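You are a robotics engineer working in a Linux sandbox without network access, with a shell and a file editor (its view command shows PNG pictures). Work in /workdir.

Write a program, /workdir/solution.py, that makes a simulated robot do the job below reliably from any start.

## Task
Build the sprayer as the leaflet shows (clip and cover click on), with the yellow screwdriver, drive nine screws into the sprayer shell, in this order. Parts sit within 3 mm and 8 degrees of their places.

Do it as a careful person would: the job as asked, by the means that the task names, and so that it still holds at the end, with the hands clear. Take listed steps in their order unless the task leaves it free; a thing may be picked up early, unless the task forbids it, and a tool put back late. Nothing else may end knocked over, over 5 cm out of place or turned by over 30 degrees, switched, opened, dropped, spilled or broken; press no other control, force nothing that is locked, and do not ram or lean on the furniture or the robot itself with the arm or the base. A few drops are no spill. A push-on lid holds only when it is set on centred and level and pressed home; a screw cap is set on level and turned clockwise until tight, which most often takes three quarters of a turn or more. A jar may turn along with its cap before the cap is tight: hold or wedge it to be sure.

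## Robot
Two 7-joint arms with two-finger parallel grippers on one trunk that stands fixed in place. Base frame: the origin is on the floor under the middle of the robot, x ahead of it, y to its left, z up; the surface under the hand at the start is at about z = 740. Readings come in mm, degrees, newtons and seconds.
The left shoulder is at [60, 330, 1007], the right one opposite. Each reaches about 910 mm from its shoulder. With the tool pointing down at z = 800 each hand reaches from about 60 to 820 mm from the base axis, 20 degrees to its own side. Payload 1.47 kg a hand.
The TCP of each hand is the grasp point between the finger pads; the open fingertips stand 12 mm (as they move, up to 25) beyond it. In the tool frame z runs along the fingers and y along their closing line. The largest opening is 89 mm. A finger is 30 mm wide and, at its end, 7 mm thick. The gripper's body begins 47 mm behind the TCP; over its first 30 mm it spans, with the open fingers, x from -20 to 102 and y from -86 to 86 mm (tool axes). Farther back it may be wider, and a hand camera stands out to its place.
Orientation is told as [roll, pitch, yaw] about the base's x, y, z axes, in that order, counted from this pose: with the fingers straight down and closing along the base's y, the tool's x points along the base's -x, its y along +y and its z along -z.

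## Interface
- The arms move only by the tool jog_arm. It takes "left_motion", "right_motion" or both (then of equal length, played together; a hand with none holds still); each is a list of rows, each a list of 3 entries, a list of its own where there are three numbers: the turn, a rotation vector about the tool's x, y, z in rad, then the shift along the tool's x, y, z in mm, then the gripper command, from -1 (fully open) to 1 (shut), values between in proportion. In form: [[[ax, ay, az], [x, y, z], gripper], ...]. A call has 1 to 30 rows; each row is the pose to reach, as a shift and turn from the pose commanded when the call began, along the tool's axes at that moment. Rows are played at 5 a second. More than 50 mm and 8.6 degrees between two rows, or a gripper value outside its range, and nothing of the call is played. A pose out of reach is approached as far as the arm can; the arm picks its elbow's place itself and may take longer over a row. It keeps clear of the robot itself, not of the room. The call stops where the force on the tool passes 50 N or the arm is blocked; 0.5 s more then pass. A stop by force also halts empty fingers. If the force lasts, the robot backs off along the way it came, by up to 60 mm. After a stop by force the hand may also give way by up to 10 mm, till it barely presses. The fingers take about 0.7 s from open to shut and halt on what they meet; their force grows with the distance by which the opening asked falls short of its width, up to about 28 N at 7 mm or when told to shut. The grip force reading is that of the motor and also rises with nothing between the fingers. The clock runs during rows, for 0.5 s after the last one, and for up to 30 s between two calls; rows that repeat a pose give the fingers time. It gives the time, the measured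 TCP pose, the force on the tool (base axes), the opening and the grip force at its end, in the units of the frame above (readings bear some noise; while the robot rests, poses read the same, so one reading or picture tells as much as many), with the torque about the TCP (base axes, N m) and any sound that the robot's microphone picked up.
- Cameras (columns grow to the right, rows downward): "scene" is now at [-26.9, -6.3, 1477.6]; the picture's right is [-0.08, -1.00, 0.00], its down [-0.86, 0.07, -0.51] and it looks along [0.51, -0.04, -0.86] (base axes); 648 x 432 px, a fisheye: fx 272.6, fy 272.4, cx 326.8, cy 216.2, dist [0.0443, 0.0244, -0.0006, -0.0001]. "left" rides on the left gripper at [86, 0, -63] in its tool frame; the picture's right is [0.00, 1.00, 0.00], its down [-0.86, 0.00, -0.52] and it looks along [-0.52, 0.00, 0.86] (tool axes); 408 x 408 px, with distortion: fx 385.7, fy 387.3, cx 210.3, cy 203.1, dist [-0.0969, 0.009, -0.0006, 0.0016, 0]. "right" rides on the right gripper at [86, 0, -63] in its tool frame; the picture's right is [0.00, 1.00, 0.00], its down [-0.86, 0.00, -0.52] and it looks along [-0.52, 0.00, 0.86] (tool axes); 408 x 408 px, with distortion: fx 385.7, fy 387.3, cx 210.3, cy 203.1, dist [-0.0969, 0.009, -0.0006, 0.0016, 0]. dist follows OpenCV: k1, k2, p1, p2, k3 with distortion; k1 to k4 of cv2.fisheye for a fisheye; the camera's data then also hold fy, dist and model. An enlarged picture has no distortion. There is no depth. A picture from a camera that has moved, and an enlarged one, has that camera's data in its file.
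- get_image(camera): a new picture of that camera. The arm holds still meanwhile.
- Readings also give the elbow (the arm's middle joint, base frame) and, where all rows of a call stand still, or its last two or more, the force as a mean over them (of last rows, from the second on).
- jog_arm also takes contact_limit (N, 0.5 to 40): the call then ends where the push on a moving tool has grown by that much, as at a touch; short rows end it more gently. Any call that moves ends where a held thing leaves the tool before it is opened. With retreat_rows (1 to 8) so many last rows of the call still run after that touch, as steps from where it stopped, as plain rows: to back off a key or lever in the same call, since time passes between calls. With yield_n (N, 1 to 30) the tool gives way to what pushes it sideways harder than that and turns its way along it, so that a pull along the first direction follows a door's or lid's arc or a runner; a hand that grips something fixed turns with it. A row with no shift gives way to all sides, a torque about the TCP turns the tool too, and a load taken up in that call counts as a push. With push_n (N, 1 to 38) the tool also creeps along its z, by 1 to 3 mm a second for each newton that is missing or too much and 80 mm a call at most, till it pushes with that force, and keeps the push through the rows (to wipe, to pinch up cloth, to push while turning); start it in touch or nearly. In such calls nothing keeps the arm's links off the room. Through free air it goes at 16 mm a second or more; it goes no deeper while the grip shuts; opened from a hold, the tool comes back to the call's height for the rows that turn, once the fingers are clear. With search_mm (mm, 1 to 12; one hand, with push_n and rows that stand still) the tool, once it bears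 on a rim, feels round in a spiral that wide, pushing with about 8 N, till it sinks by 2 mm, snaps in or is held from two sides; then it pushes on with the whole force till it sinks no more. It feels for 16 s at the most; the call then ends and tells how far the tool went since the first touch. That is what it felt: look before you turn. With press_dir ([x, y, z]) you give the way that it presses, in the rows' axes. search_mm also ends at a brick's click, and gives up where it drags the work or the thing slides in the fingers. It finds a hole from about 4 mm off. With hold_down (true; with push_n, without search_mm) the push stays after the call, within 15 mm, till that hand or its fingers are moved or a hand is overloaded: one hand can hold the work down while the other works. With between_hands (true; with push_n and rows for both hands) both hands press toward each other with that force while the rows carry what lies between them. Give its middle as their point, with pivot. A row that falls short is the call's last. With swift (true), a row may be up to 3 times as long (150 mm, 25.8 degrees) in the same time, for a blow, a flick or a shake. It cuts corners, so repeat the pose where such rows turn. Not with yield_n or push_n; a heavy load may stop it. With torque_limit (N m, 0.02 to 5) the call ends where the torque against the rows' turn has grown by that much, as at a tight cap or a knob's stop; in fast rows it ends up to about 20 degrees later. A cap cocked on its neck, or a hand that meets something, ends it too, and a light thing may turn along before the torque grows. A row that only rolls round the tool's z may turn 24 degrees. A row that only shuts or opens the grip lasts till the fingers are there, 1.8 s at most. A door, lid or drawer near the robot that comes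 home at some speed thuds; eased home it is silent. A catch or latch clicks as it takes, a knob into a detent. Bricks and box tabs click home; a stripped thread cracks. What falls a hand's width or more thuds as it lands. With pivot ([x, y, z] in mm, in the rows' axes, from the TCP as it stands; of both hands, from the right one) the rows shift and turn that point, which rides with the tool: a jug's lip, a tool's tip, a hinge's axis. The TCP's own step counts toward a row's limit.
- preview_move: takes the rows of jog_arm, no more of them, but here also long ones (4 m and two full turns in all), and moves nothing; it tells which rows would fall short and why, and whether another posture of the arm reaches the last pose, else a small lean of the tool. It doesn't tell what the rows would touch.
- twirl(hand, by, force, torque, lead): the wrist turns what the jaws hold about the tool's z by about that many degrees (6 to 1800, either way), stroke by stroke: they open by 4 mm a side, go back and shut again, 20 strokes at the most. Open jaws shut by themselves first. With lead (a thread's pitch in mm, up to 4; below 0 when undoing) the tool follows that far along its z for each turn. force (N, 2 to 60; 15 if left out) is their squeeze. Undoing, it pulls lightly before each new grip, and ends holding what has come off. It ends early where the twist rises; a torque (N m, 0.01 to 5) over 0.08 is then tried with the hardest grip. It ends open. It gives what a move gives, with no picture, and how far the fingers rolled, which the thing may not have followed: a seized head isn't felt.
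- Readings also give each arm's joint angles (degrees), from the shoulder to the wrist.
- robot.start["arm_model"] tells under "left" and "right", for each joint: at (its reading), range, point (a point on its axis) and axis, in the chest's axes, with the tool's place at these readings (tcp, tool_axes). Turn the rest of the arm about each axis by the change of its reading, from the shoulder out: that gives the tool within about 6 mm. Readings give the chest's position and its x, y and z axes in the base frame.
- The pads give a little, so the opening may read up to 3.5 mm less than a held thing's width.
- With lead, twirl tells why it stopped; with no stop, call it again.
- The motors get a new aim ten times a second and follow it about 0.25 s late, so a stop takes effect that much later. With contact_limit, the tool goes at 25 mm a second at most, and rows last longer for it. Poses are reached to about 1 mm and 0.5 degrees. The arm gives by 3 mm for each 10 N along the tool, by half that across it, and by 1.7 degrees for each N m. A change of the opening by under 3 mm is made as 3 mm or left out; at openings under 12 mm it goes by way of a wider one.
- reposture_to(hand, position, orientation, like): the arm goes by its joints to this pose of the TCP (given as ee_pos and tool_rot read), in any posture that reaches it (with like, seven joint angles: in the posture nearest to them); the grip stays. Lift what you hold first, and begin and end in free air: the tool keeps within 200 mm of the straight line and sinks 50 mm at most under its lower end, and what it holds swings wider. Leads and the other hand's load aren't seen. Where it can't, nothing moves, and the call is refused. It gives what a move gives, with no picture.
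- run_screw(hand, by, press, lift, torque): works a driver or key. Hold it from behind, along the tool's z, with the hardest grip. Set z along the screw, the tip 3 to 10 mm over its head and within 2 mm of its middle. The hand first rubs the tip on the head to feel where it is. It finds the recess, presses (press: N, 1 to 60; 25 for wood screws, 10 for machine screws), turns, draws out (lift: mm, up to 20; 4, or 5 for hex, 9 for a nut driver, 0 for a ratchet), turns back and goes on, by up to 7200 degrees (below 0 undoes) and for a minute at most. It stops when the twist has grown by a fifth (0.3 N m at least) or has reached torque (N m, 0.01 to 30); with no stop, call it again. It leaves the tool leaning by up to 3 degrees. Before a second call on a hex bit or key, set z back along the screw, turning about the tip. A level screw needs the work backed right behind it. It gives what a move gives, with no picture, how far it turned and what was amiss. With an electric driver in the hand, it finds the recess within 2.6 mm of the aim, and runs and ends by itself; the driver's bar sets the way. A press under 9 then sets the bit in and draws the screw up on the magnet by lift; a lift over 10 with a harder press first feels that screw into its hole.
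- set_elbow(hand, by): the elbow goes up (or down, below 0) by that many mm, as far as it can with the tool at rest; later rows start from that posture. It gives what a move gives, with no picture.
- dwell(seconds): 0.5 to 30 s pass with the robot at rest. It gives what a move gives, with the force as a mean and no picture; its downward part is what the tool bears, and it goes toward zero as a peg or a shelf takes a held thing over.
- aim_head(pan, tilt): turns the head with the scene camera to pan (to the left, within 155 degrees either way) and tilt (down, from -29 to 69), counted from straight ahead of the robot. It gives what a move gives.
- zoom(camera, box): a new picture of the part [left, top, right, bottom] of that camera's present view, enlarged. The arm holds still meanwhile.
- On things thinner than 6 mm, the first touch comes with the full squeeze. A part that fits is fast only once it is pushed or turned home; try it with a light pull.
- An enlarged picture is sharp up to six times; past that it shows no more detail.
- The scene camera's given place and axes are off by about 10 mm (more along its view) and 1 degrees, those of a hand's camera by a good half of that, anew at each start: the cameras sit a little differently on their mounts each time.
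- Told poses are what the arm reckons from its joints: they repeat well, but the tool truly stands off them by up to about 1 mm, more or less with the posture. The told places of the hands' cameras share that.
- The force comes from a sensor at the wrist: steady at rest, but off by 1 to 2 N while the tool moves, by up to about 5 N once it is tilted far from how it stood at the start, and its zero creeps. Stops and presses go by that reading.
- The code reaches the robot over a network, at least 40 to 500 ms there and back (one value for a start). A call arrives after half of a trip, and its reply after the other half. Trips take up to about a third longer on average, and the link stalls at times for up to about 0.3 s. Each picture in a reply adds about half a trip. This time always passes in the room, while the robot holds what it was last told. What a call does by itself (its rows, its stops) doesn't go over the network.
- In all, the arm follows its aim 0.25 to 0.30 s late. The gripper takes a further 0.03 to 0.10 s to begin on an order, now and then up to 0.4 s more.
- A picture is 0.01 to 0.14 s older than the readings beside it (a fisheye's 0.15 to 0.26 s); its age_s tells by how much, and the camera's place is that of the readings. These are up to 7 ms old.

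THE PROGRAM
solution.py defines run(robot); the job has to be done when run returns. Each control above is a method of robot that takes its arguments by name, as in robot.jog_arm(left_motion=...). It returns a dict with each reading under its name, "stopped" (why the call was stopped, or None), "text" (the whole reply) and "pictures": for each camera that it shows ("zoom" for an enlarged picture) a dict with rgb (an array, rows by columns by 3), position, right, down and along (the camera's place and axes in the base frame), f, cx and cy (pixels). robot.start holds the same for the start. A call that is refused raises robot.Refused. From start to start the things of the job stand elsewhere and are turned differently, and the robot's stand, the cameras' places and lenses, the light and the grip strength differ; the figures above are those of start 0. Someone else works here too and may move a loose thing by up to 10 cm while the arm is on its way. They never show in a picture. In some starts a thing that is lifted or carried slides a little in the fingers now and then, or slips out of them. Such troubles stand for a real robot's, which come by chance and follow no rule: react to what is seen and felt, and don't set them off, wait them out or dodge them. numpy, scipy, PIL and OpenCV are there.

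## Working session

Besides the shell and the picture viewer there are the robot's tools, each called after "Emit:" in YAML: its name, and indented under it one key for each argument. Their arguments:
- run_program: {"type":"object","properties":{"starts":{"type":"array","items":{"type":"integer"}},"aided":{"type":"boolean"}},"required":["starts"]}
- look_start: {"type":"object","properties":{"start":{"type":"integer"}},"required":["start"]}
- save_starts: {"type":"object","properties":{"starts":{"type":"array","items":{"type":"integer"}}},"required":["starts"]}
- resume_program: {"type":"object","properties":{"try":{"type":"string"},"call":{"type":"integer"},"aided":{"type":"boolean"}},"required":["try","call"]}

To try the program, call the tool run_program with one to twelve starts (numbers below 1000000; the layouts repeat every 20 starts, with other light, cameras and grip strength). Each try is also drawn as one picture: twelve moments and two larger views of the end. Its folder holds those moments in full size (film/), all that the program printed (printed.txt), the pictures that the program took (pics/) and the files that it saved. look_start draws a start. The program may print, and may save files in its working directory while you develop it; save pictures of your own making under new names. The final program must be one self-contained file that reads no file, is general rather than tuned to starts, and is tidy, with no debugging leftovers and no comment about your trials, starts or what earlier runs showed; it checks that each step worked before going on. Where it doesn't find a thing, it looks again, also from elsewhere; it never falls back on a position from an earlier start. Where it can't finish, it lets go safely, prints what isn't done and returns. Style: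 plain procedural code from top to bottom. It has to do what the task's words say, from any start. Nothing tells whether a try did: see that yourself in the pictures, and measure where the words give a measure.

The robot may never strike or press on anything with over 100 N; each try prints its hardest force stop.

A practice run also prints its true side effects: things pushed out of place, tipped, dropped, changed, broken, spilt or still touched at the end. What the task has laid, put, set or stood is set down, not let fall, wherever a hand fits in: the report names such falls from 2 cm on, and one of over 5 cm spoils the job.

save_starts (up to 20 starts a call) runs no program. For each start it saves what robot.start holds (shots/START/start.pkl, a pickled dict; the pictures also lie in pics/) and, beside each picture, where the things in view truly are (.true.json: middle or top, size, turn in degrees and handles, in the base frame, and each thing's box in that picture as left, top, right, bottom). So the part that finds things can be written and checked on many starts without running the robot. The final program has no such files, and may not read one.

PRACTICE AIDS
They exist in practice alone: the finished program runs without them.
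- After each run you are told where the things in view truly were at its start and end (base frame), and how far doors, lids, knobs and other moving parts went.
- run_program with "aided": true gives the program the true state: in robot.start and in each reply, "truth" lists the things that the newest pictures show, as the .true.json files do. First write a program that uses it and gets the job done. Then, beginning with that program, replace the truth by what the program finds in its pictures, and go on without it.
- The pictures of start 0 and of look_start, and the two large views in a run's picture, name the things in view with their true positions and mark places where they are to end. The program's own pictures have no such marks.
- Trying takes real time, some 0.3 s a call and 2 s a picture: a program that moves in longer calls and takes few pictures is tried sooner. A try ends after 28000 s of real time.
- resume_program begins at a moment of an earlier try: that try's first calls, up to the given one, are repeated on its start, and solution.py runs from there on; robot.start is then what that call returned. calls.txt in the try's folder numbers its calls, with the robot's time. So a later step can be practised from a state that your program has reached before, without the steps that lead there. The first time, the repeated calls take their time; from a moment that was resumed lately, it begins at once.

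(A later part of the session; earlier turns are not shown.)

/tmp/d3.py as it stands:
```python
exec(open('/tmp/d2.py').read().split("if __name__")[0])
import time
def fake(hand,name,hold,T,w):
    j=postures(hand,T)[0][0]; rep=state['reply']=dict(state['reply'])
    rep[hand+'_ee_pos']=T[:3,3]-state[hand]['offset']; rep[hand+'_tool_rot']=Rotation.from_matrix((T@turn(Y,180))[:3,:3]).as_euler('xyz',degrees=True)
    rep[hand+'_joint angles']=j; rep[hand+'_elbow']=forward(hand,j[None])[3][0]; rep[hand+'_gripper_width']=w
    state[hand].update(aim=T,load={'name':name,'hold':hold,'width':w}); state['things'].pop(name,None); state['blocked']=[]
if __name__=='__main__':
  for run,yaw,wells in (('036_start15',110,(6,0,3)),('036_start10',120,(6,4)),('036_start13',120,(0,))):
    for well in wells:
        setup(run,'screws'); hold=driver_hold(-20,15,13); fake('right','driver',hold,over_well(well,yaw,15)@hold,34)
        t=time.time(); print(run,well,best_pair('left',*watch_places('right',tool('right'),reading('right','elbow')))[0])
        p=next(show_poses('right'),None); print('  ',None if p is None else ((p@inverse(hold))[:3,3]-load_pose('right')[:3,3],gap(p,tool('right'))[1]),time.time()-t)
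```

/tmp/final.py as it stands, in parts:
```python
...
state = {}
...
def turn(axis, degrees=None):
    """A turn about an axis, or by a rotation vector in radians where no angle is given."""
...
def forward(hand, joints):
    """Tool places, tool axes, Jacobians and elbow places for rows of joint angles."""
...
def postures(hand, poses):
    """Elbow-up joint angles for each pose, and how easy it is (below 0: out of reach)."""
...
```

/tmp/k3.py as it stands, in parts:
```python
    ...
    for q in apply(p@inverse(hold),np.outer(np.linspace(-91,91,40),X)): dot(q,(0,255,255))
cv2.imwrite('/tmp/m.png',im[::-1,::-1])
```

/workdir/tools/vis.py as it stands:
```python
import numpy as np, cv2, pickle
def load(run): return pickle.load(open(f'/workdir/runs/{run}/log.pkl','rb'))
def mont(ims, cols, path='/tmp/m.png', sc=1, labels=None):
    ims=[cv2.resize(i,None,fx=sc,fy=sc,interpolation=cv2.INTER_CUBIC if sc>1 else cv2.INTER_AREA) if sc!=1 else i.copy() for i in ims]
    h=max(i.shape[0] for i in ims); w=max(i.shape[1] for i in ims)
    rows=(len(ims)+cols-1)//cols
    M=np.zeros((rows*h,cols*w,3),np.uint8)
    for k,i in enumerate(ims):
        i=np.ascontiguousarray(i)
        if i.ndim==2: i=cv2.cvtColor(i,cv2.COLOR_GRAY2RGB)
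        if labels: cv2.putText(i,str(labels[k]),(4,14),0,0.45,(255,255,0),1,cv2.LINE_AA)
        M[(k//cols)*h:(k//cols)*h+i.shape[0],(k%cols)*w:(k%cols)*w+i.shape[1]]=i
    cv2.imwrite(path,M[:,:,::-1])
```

View /tmp/m.png

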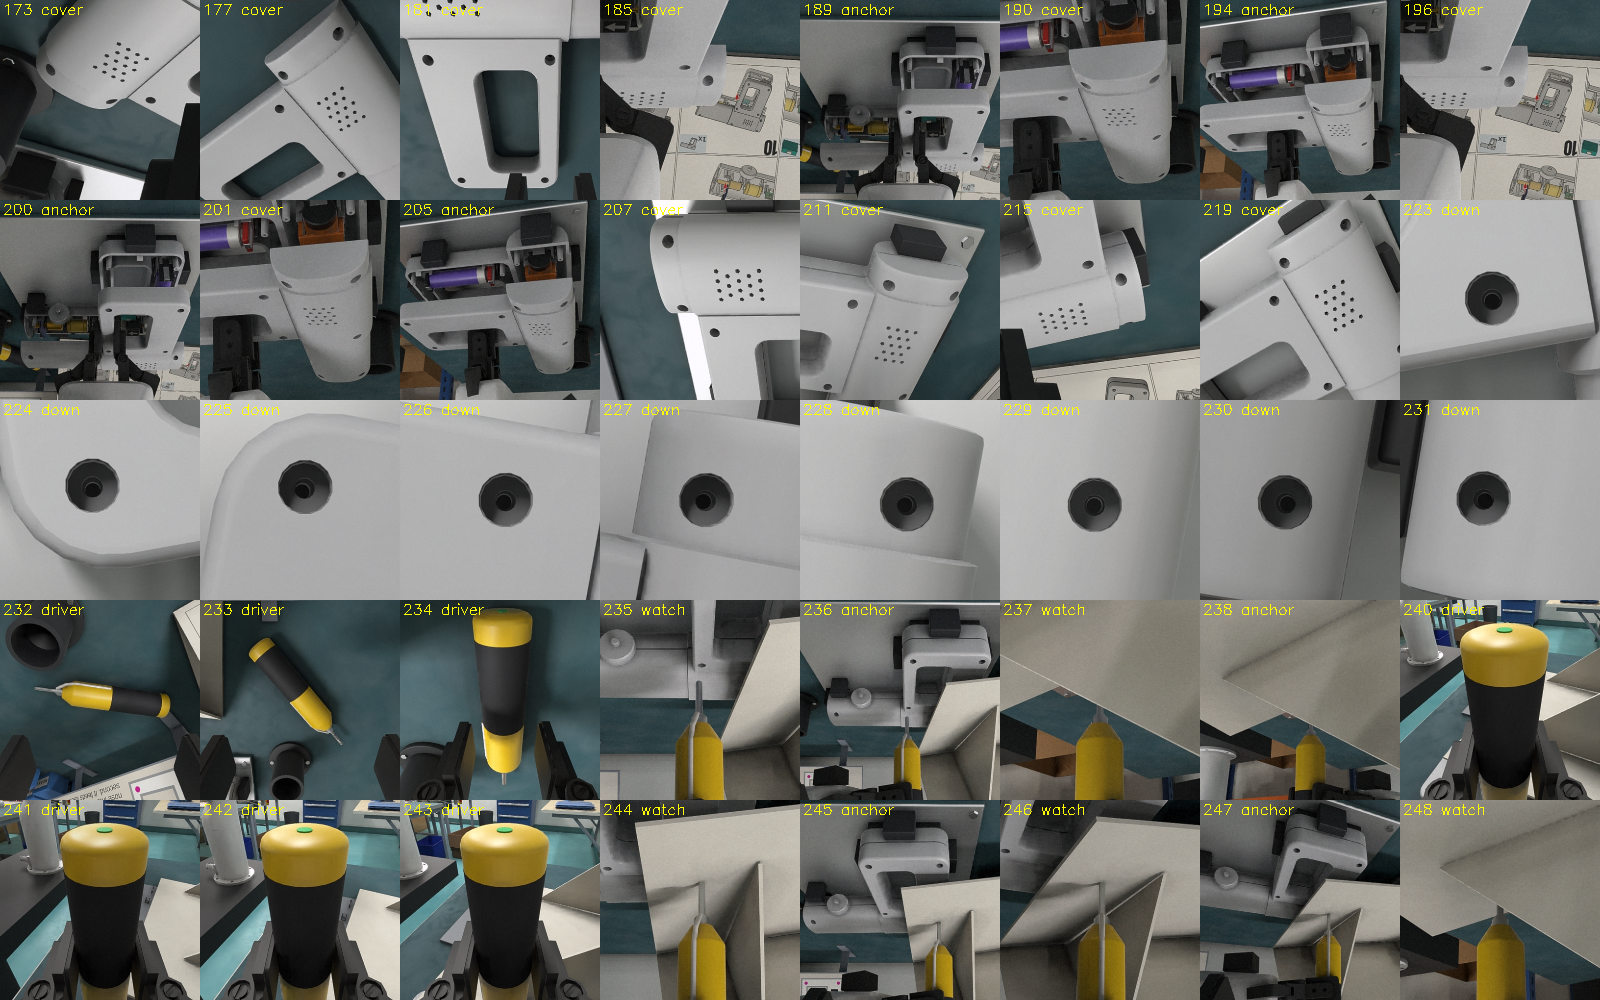

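```bash
cd /workdir && cat > tools/off.py <<'EOF'
exec(open('/workdir/tools/lib.py').read())
import time,os
def setup(run,cp): state.update(pickle.load(open(f'/workdir/runs/{run}/cp_{cp}.pkl','rb')), grasps={})
def log(run): return pickle.load(open(f'/workdir/runs/{run}/log.pkl','rb'))
def fake(hand,name,hold,T,w):
    j=postures(hand,T)[0][0]; rep=state['reply']=dict(state['reply'])
    rep[hand+'_ee_pos']=T[:3,3]-state[hand]['offset']; rep[hand+'_tool_rot']=Rotation.from_matrix((T@turn(Y,180))[:3,:3]).as_euler('xyz',degrees=True)
    rep[hand+'_joint angles']=j; rep[hand+'_elbow']=forward(hand,j[None])[3][0]; rep[hand+'_gripper_width']=w
    state[hand].update(aim=T,load=name and {'name':name,'hold':hold,'width':w}); state['things'].pop(name,None); state['blocked']=[]
def sheet(ims,cols,path='/tmp/m.png',rgb=True):
    ims=list(ims)
    while len(ims)%cols: ims.append(ims[0]*0)
    out=np.vstack([np.hstack(ims[k:k+cols]) for k in range(0,len(ims),cols)])
    cv2.imwrite(path,out[:,:,::-1] if rgb else out)
EOF
sed -i "1s|.*|exec(open('/workdir/tools/off.py').read())|" /tmp/k3.py; sed -i "s|^cv2.imwrite|LF=shift(801,5,740)@turn(Z,-98)\nfor a in np.linspace(-1,1,100):\n    for q in ([210*a,-96.5,0],[210*a,0,0],[210,96.5*a,0],[-210,96.5*a,0]): dot(apply(LF,q),(255,0,255))\ncv2.imwrite|" /tmp/k3.py; python /tmp/k3.py
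```

```text
13 [51.82 79.63 69.01 14.39 29.69 44.06 22.94 19.81 27.19 26.61 19.35 19.66 13.48]
[ 729.25 -300.29  821.45] 38.900000000000006 cam [ 822.55 -225.36  891.08] rear [ 782.92 -256.4   809.82] nose [ 640.88 -370.2   809.82]
[ 729.25 -300.29  849.26] 38.900000000000006 cam [ 822.55 -225.36  918.9 ] rear [ 782.92 -256.4   837.63] nose [ 640.88 -370.2   837.63]
[ 707.37 -277.65  868.64] 46.21636788749447 cam [ 790.19 -191.84  938.98] rear [ 755.06 -227.23  857.42] nose [ 628.65 -358.17  856.36]
[ 685.5  -255.01  874.2 ] 53.52950490146186 cam [ 756.55 -159.65  945.1 ] rear [ 726.4  -198.89  863.3 ] nose [ 617.69 -344.84  861.38]
[ 663.62 -232.37  879.75] 60.840675207183686 cam [ 721.8  -128.94  951.06] rear [ 697.07 -171.47  869.1 ] nose [ 607.83 -330.07  866.55]
[ 641.74 -209.74  885.31] 68.15083913218308 cam [686.16 -99.84 956.86] rear [ 667.19 -145.06  874.8 ] nose [ 598.87 -313.72  871.87]
[ 619.87 -187.1   864.25] 75.4607186964525 cam [649.82 -72.45 935.87] rear [ 636.89 -119.7   853.78] nose [ 590.6  -295.69  850.76]
[ 597.99 -164.46  861.  ] 82.77091815657849 cam [613.02 -46.85 932.49] rear [606.3  -95.46 850.45] nose [ 582.81 -275.91  847.61]
[ 576.12 -141.82  861.02] 90.08206828731055 cam [575.99 -23.08 932.22] rear [575.58 -72.35 850.3 ] nose [ 575.25 -254.33  847.91]
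[ 554.24 -119.18  860.86] 97.39496013779241 cam [538.97  -1.16 931.61] rear [544.87 -50.39 849.87] nose [ 567.71 -230.94  848.18]
[532.36 -96.55 853.7 ] 104.71063557100713 cam [502.19  18.94 923.86] rear [514.32 -29.56 842.37] nose [ 559.95 -205.74  841.58]
[515.96 -79.57 853.97] 110.20000000000002 cam [474.9   32.83 923.61] rear [491.59 -14.66 842.34] nose [ 553.84 -185.69  842.34]
[515.96 -79.57 847.79] 110.20000000000002 cam [474.9   32.83 917.43] rear [491.59 -14.66 836.16] nose [ 553.84 -185.69  836.16]
```

View /tmp/m.png

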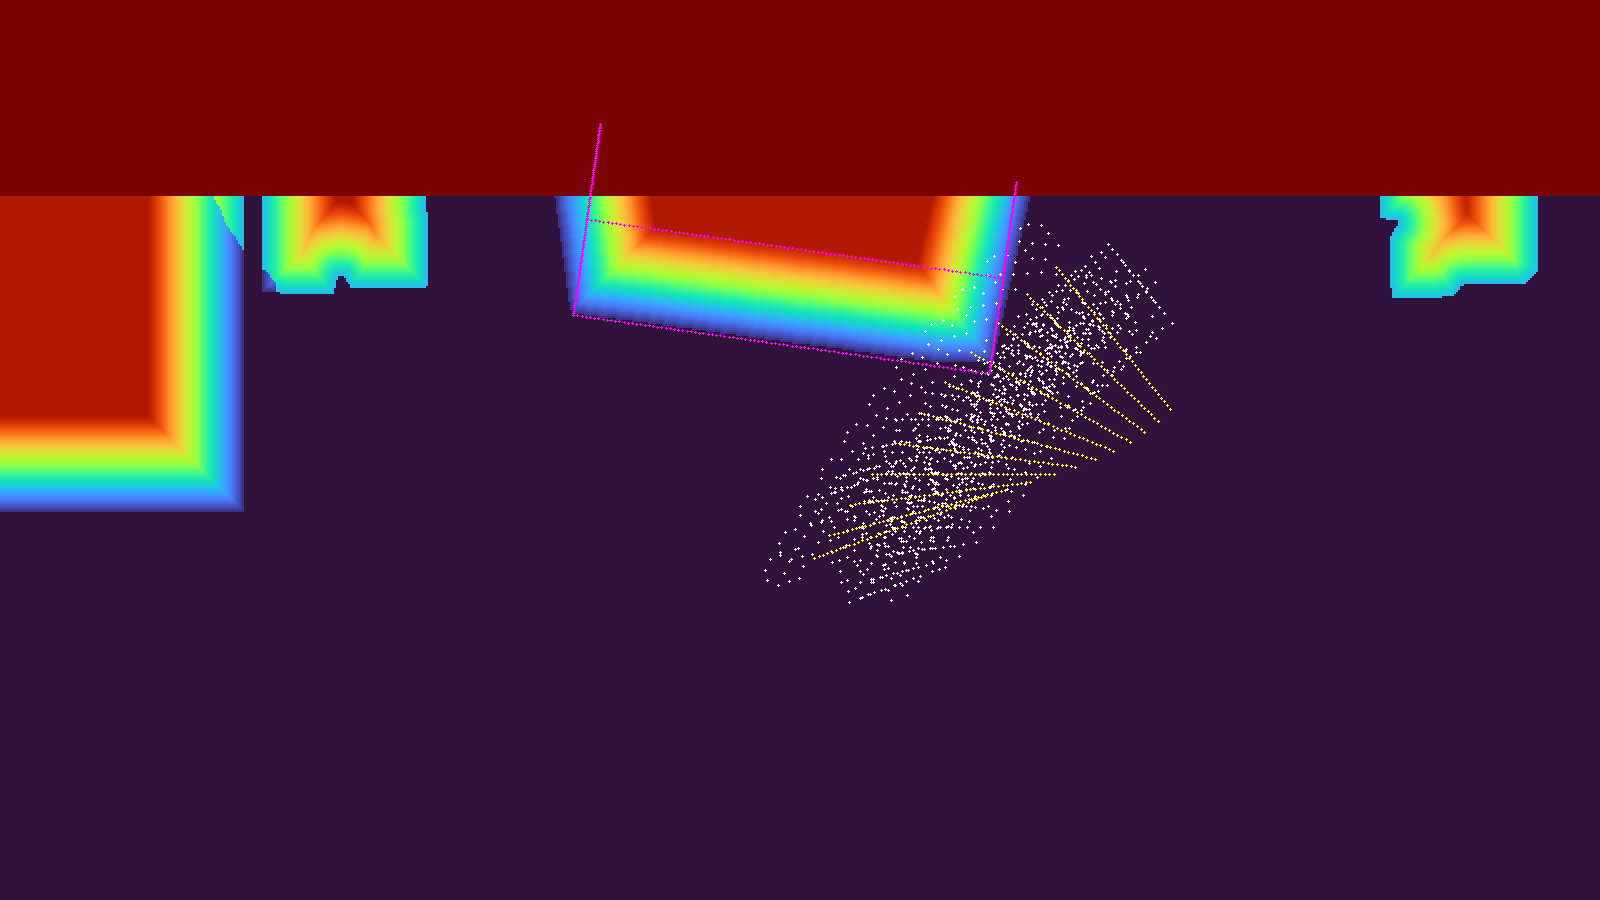

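```bash
cd /workdir && ls && wc -l src/*.py
```

```text
__pycache__
kin0.py
lib0.py
pics
runs
shots
solution.py
src
start0
tools
   424 src/10_base.py
    72 src/12_solids.py
   121 src/15_models.py
    27 src/20_holes.py
   143 src/30_calibrate.py
   179 src/40_fit.py
   135 src/45_search.py
   264 src/50_bench.py
   258 src/60_plan.py
   636 src/70_steps.py
    58 src/80_run.py
    48 src/dev.py
  2365 total
```

```bash
cd /workdir && cat src/10_base.py
```

```text
"""Builds the sprayer after its leaflet and drives the nine screws.

Poses are 4 x 4 matrices in the base frame, lengths are in mm and angles in degrees.
"""
import cv2
import numpy as np
from scipy.ndimage import maximum_filter1d
from scipy.optimize import least_squares
from scipy.spatial import ConvexHull, cKDTree
from scipy.spatial.transform import Rotation

HANDS = ("left", "right")
SIDE = {"left": 1, "right": -1}
X, Y, Z = np.eye(3)

state = {}


class Trouble(Exception):
    """A step did not work."""


# ---------------------------------------------------------------- poses

def shift(*xyz):
    pose = np.eye(4)
    pose[:3, 3] = np.ravel(xyz)
    return pose


def turn(axis, degrees=None):
    """A turn about an axis, or by a rotation vector in radians where no angle is given."""
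    vector = np.asarray(axis, float)
    if degrees is not None:
        vector = vector / np.linalg.norm(vector) * np.radians(degrees)
    pose = np.eye(4)
    pose[:3, :3] = cv2.Rodrigues(vector)[0]
    return pose


def inverse(pose):
    out = np.eye(4)
    out[:3, :3] = pose[:3, :3].T
    out[:3, 3] = -pose[:3, :3].T @ pose[:3, 3]
    return out


def apply(pose, points):
    return np.asarray(points, float) @ pose[:3, :3].T + pose[:3, 3]


def rotation_vector(pose):
    return Rotation.from_matrix(pose[:3, :3]).as_rotvec()


def nudge(step):
    """The pose of a small step: a rotation vector, then a shift."""
    return shift(step[3:6]) @ turn(step[:3])


def gap(a, b):
    """Distance and angle between two poses."""
    step = inverse(a) @ b
    return np.linalg.norm(step[:3, 3]), np.degrees(np.linalg.norm(rotation_vector(step)))


def blend(a, b, share):
    """The pose that lies a share of the way from a to b."""
    first = rotation_vector(a)
    return shift((1 - share) * a[:3, 3] + share * b[:3, 3]) @ turn(first) @ turn(share * rotation_vector(turn(-first) @ b))


def heading(vector):
    return np.degrees(np.arctan2(vector[1], vector[0]))


def swing(a, b):
    """The shortest turn that takes direction a to direction b."""
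    axis = np.cross(a, b)
    sine = np.linalg.norm(axis)
    return turn(axis / max(sine, 1e-9) * np.arctan2(sine, np.dot(a, b)))


def raised(pose, by):
    return shift(0, 0, by) @ pose


def pointing_down(yaw, tilt=0.0):
    """A tool orientation; a positive tilt turns the hand's camera towards the vertical."""
    return turn(Z, yaw) @ turn(Y, 180 + tilt)


# ---------------------------------------------------------------- arm kinematics

def forward(hand, joints):
    """Tool places, tool axes, Jacobians and elbow places for rows of joint angles."""
    model = state["arm_model"][hand]
    axes = np.tile(np.eye(3), (len(joints), 1, 1))
    offset = np.zeros((len(joints), 3))
    lines, points = [], []
    for j in range(7):
        axis = np.array(model["axis"][j]) / np.linalg.norm(model["axis"][j])
        point = np.array(model["point"][j])
        lines.append(axes @ axis)
        points.append(axes @ point + offset)
        cross = np.cross(np.eye(3), axis)
        angle = np.radians(joints[:, j] - model["at"][j])[:, None, None]
        axes = axes @ (np.eye(3) + np.sin(angle) * cross + (1 - np.cos(angle)) * (cross @ cross))
        offset = points[-1] - axes @ point
    tcp = axes @ np.array(model["tcp"]) + offset
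    lines, points = np.stack(lines, 2), np.stack(points, 2)
    jacobian = np.concatenate([np.cross(lines, tcp[:, :, None] - points, axis=1), 200 * lines], 1)
    return tcp + state["chest"], axes @ np.array(model["tool_axes"]).T, jacobian, points[:, :, 3] + state["chest"]


def converge(hand, poses, joints, rounds):
    """Moves rows of joint angles towards the poses. The last joint is left to turn without end."""
    low, high = np.array(state["arm_model"][hand]["range"]).T + [[6], [-6]]
    low[3], low[6], high[6] = 38, -np.inf, np.inf
    for _ in range(rounds):
        tcp, axes, jacobian, _ = forward(hand, joints)
        twist = Rotation.from_matrix(poses[:, :3, :3] @ axes.transpose(0, 2, 1)).as_rotvec()
        error = np.hstack([poses[:, :3, 3] - tcp, 200 * twist])
        damped = jacobian @ jacobian.transpose(0, 2, 1) + 50 * np.eye(6)
        step = np.degrees(jacobian.transpose(0, 2, 1) @ np.linalg.solve(damped, error[:, :, None]))[:, :, 0]
        step /= np.maximum(1, np.abs(step).max(1, keepdims=True) / 25)
        joints = np.clip(joints + step, low, high)
    return joints, np.linalg.norm(error, axis=1)


def postures(hand, poses):
    """Elbow-up joint angles for each pose, and how easy it is (below 0: out of reach)."""
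    poses = np.array(poses).reshape(-1, 4, 4)
    wrist = poses[:, :3, 3] - 250 * poses[:, :3, 2] - state["arm_model"][hand]["point"][0]
    joints = np.tile([0.0, 25, 0, 95, 0, 60, 0], (len(poses), 1))
    joints[:, 0] = state["arm_model"][hand]["axis"][0][2] * heading(wrist.T)
    _, axes, jacobian, _ = forward(hand, joints)
    across = np.cross(axes[:, :, 1], poses[:, :3, 1])
    joints[:, 6] = np.degrees(np.arctan2((across * jacobian[:, 3:, 6]).sum(1) / 200,
                                         (axes[:, :, 1] * poses[:, :3, 1]).sum(1)))
    joints, error = converge(hand, poses, joints, 14)
    joints[:, 6] = (joints[:, 6] + 180) % 360 - 180
    ease = np.min([(joints[:, 3] - 40) / 25, (165 - joints[:, 3]) / 20, (168 - np.abs(joints[:, 6])) / 20,
                   (joints[:, 5] - 15) / 20, (165 - joints[:, 5]) / 20, (110 - np.abs(joints[:, 4])) / 40,
                   np.ones(len(poses))], axis=0)
    return joints, np.where(error < 1, ease, -9)


# ---------------------------------------------------------------- moving the hands

def call(control, **arguments):
    reply = getattr(state["robot"], control)(**arguments)
    COUNT[0] += 1
    if "t" in reply:
        state["reply"] = reply
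        state["heard"] += str(reply.get("heard", ""))
        if reply["stopped"] and "as much as was asked" not in reply["stopped"] or "heard" in reply: say("      >", str(reply["stopped"])[:150], "HEARD", reply.get("heard"))
        extra = {k for k in reply if not k.startswith("stopped") and "mean force" not in k and "joints allow" not in k and k != "heard"} - KEYS
        if extra and KEYS: say("   NEW KEYS", [(k, reply[k]) for k in extra])
        KEYS.update(extra)
    return reply


def reading(hand, name):
    return np.array(state["reply"][f"{hand}_{name}"], float)


def tool(hand):
    """The measured pose of a hand."""
    roll, pitch, yaw = reading(hand, "tool_rot")
    return shift(reading(hand, "ee_pos") + state[hand]["offset"]) @ turn(Z, yaw) @ turn(Y, pitch) @ turn(X, roll) @ turn(Y, 180)


def rows_of(hand, poses):
    steps = [inverse(state[hand]["aim"]) @ pose for pose in poses]
    return {f"{hand}_motion": [[rotation_vector(step).tolist(), step[:3, 3].tolist(), state[hand]["grip"]] for step in steps]}


def play(hand, poses, **options):
    """Plays the poses as rows and keeps track of the commanded pose. Returns why it stopped, or None."""
    arm = state[hand]
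    for first in range(0, len(poses), 20):
        way = [arm["aim"], *poses[first:first + 20]]
        stop = call("jog_arm", **rows_of(hand, way[1:]), **options)["stopped"]
        distance, angle = gap(way[-1], tool(hand))
        if "push_n" in options:
            arm["aim"] = tool(hand)
        elif stop:
            arm["aim"] = blend(nearest_on_way(way, tool(hand)), tool(hand), 0)
        elif options or max(gap(way[0], way[-1])) < 0.01:
            arm["aim"] = blend(way[-1], tool(hand), 0)
        elif distance > 6 or angle > 3:
            say("short", distance, angle, first, len(poses))
            arm["aim"], stop = tool(hand), "fell short"
        else:
            arm["aim"] = blend(way[-1], tool(hand), np.interp(distance, [1, 2.5], [0.25, 0.9]))
        if stop:
            return stop
    return None


def nearest_on_way(way, pose):
    fine = [p for a, b in zip(way, way[1:]) for p in between(a, b, 0.25, 0.25)]
    return min(fine, key=lambda p: np.linalg.norm(p[:3, 3] - pose[:3, 3]) + np.abs(p - pose)[:3, :3].sum() * 20)


def between(a, b, step=45.0, angle=8.0, extra_twist=0.0):
    """Poses on the straight way from a to b, ending with b."""
    lean = swing(a[:3, 2], b[:3, 2])
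    twist = heading((inverse(lean @ a) @ b)[:3, 0]) + extra_twist
    lean, way = rotation_vector(lean), b[:3, 3] - a[:3, 3]
    degrees = np.hypot(np.degrees(np.linalg.norm(lean)), twist)
    count = int(np.ceil(max(np.linalg.norm(way) / step, degrees / angle, 1)))
    poses = []
    for part in np.arange(1, count + 1) / count:
        pose = turn(lean * part) @ a @ turn(Z, twist * part)
        pose[:3, 3] = a[:3, 3] + way * part
        poses.append(pose)
    return poses


def through(poses, step=45.0):
    return [pose for a, b in zip(poses, poses[1:]) for pose in between(a, b, step)]


def move(hand, goal, step=45.0, **options):
    return play(hand, between(state[hand]["aim"], goal, step), **options)


def home_in(hand, goal):
    """A short move that is repeated while the arm stands well off its goal."""
    for _ in range(3):
        if move(hand, goal):
            raise Trouble(f"the {hand} hand was stopped on its way")
        say("    home", goal[:3, 3] - tool(hand)[:3, 3], gap(goal, tool(hand))[1])
        if gap(goal, tool(hand))[0] < 1.3:
            return


def set_opening(hand, width):
    """Opens or shuts the fingers and returns the opening that they reach."""
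    grip = float(np.clip(1 - width / 44.4, -1, 1))
    if grip != state[hand]["grip"]:
        state[hand]["grip"] = grip
        play(hand, [state[hand]["aim"]])
    return float(reading(hand, "gripper_width"))


def follow(hand, poses):
    """The joint angles that the arm would end with after the poses, or None where it would get stuck."""
    joints = reading(hand, "joint angles")[None]
    for pose in poses:
        joints, error = converge(hand, pose[None], joints, 3)
        if error[0] > 8 or abs(joints[0, 6]) > 178:
            return None
    return joints[0]


def way_to(hand, goal):
    """Rows that take the hand to the goal, no higher than what stands between requires; None where the arm could not follow."""
    start, wanted = state[hand]["aim"], postures(hand, goal)[0][0]
    for extra in (0, 360, -360):
        line = [start] + between(start, goal, 8 if state[hand]["load"] else 11, 1.95, extra)
        lifts = maximum_filter1d(np.maximum(0, 10 - room_for(hand, line)), 15)
        knots = [raised(line[k], lifts[k]) for k in [*range(0, len(line) - 1, 4), -1]]
        way = through([start] * int(lifts[0] > 0) + knots + [goal] * int(lifts[-1] > 0))
        end = follow(hand, way)
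        if end is not None and abs(end[6] - wanted[6]) < 120:
            return way
    return None


def clear_way_to(hand, goal):
    """Such rows, if the robot's own preview finds that they keep clear of the other arm too."""
    way = way_to(hand, goal)
    if way is not None and "fall short" not in call("preview_move", **rows_of(hand, way[::-(len(way) // 30 + 1)][::-1]))["text"]:
        return way
    return None


def reposture(hand, pose):
    """Takes the arm by its joints to a pose in free air, with the elbow up. Returns whether it went."""
    say("reposture", hand, reading(hand, "joint angles"), postures(hand, pose)[0][0], pose[:3, 3])
    angles = Rotation.from_matrix((pose @ turn(Y, 180))[:3, :3]).as_euler("xyz", degrees=True)
    try:
        call("reposture_to", hand=hand, position=(pose[:3, 3] - state[hand]["offset"]).tolist(), orientation=angles.tolist(),
             like=postures(hand, pose)[0][0].tolist())
    except state["robot"].Refused:
        say("  refused")
        return False
    say("   ->", reading(hand, "joint angles"), gap(pose, tool(hand)))
    state[hand]["aim"] = pose if max(gap(pose, tool(hand))) < 3 else tool(hand)
    return True


def rise(hand, room):
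    """Goes straight up until the hand has so much room below it."""
    for by in range(0, 200, 20):
        if room_for(hand, [raised(state[hand]["aim"], by)])[0] > room:
            break
    if by:
        move(hand, raised(state[hand]["aim"], by))


def travel(hand, goal):
    """Takes the hand to the goal, directly or else by way of a fresh posture."""
    if max(gap(state[hand]["aim"], goal)) < 1.5:
        return
    twisted = int(abs(reading(hand, "joint angles")[2]) > 45 and not state[hand]["load"])
    for detour in ("none", "on the spot", (450, 260, 940), (500, 330, 960), (330, 380, 1020))[twisted:]:
        if detour == "on the spot":
            rise(hand, 70)
            reposture(hand, state[hand]["aim"])
        elif detour != "none":
            say("via", detour, bool(state[hand]["load"]))
            back, turned = (shift(np.multiply(detour, [1, SIDE[hand], 1]) - pose[:3, 3]) @ pose for pose in (state[hand]["aim"], goal))
            rise(hand, 70)
            move(hand, back)
            reposture(hand, turned)
        way = way_to(hand, goal)
        stop = "fell short" if way is None else play(hand, way)
        if stop is None:
            return
        if stop != "fell short":
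            raise Trouble(f"the {hand} hand was stopped on its way: {stop}")
    raise Trouble(f"the {hand} arm cannot get there")


def parking(hand):
    return shift(300, 500 * SIDE[hand], 1050) @ pointing_down(90 * SIDE[hand])


def park(hand):
    travel(hand, parking(hand))


def other(hand):
    return HANDS[hand == "left"]


# ---------------------------------------------------------------- cameras

def told_pose(picture):
    left, _, right = np.linalg.svd(np.array([picture["right"], picture["down"], picture["along"]]).T)
    pose = shift(picture["position"])
    pose[:3, :3] = left @ right
    return pose


def camera_pose(camera):
    if camera == "scene":
        return state["scene"]["told"] @ state["scene"]["error"]
    return tool(camera) @ state[camera]["mount"] @ state[camera]["error"]


def pixel_in_frame(camera, point):
    """Where a point lies in a camera's plain picture, and the pixels per mm there."""
    lens = state[camera]["lens"]
    local = apply(inverse(camera_pose(camera)), point)
    radius = np.hypot(*local[:2]) / max(local[2], 1e-6)
    if lens["model"] == "fisheye":
        angle = np.arctan(radius)
        bent = angle * (1 + lens["dist"][0] * angle ** 2 + lens["dist"][1] * angle ** 4)
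    else:
        bent = radius * (1 + lens["dist"][0] * min(radius, 1) ** 2)
    pixel = [lens["cx"], lens["cy"]] + lens["f"] * bent * local[:2] / max(np.hypot(*local[:2]), 1e-6)
    return pixel, lens["f"] / np.linalg.norm(local)


def look(camera, point, field):
    """An enlarged picture about a point, some field mm wide."""
    pixel, scale = pixel_in_frame(camera, point)
    size = np.array(state[camera]["lens"]["rgb"].shape[1::-1])
    half = min(scale * field, size[1]) / 2
    middle = np.clip(pixel, half, size - half)
    picture = call("zoom", camera=camera, box=[*(middle - half).tolist(), *(middle + half).tolist()])["pictures"]["zoom"]
    told = shift(state[camera]["offset"]) @ told_pose(picture)
    rgb = np.clip(np.asarray(picture["rgb"]) * state[camera]["gains"], 0, 255).astype(np.uint8)
    return {"camera": camera, "rgb": rgb, "told": told, "pose": told @ state[camera]["error"],
            "f": picture["f"], "middle": np.array([picture["cx"], picture["cy"]]),
            "hands": {h: (tool(h), float(reading(h, "gripper_width"))) for h in HANDS}}


def project(view, points):
    local = apply(inverse(view["pose"]), points)
    return view["middle"] + view["f"] * local[..., :2] / local[..., 2:]


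def in_sight(view, points):
    pixels = project(view, points)
    return (apply(inverse(view["pose"]), points)[..., 2] > 50) & ((pixels > 0) & (pixels < view["rgb"].shape[1::-1])).all(-1)


def on_level(view, pixels, height):
    """The points at a given height that are seen at the pixels."""
    flat = (np.asarray(pixels, float) - view["middle"]) / view["f"]
    rays = np.concatenate([flat, np.ones_like(flat[..., :1])], -1) @ view["pose"][:3, :3].T
    eye = view["pose"][:3, 3]
    return eye + rays * (height - eye[2]) / rays[..., 2:]


def scale_at(view, point):
    return view["f"] / apply(inverse(view["pose"]), point)[2]


def viewpoint(hand, point, distance, yaw, tilt):
    """The tool pose that puts the point in the middle of the hand's picture."""
    return shift(point) @ pointing_down(yaw, tilt) @ shift(
        -apply(state[hand]["mount"], [0, 0, distance]))


def begin(robot):
    start = robot.start
    state.clear()
    state.update(robot=robot, reply=start, arm_model=start["arm_model"], chest=np.array(start["chest position"]),
                 things={}, done=[], grasps={}, lost={}, blocked=[], heard="", cradled=set(CRADLES),
                 tall=np.full((450, 800), TABLE, np.float32))
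    for camera in ("scene",) + HANDS:
        state[camera] = {"lens": start["pictures"][camera], "error": np.eye(4), "offset": np.zeros(3), "gains": np.ones(3)}
    for hand in HANDS:
        state[hand].update(mount=inverse(tool(hand)) @ told_pose(start["pictures"][hand]), aim=tool(hand), grip=-1.0, load=None)
        park(hand)
    call("aim_head", pan=0, tilt=55)
    state["scene"]["told"] = told_pose(call("get_image", camera="scene")["pictures"]["scene"])
```

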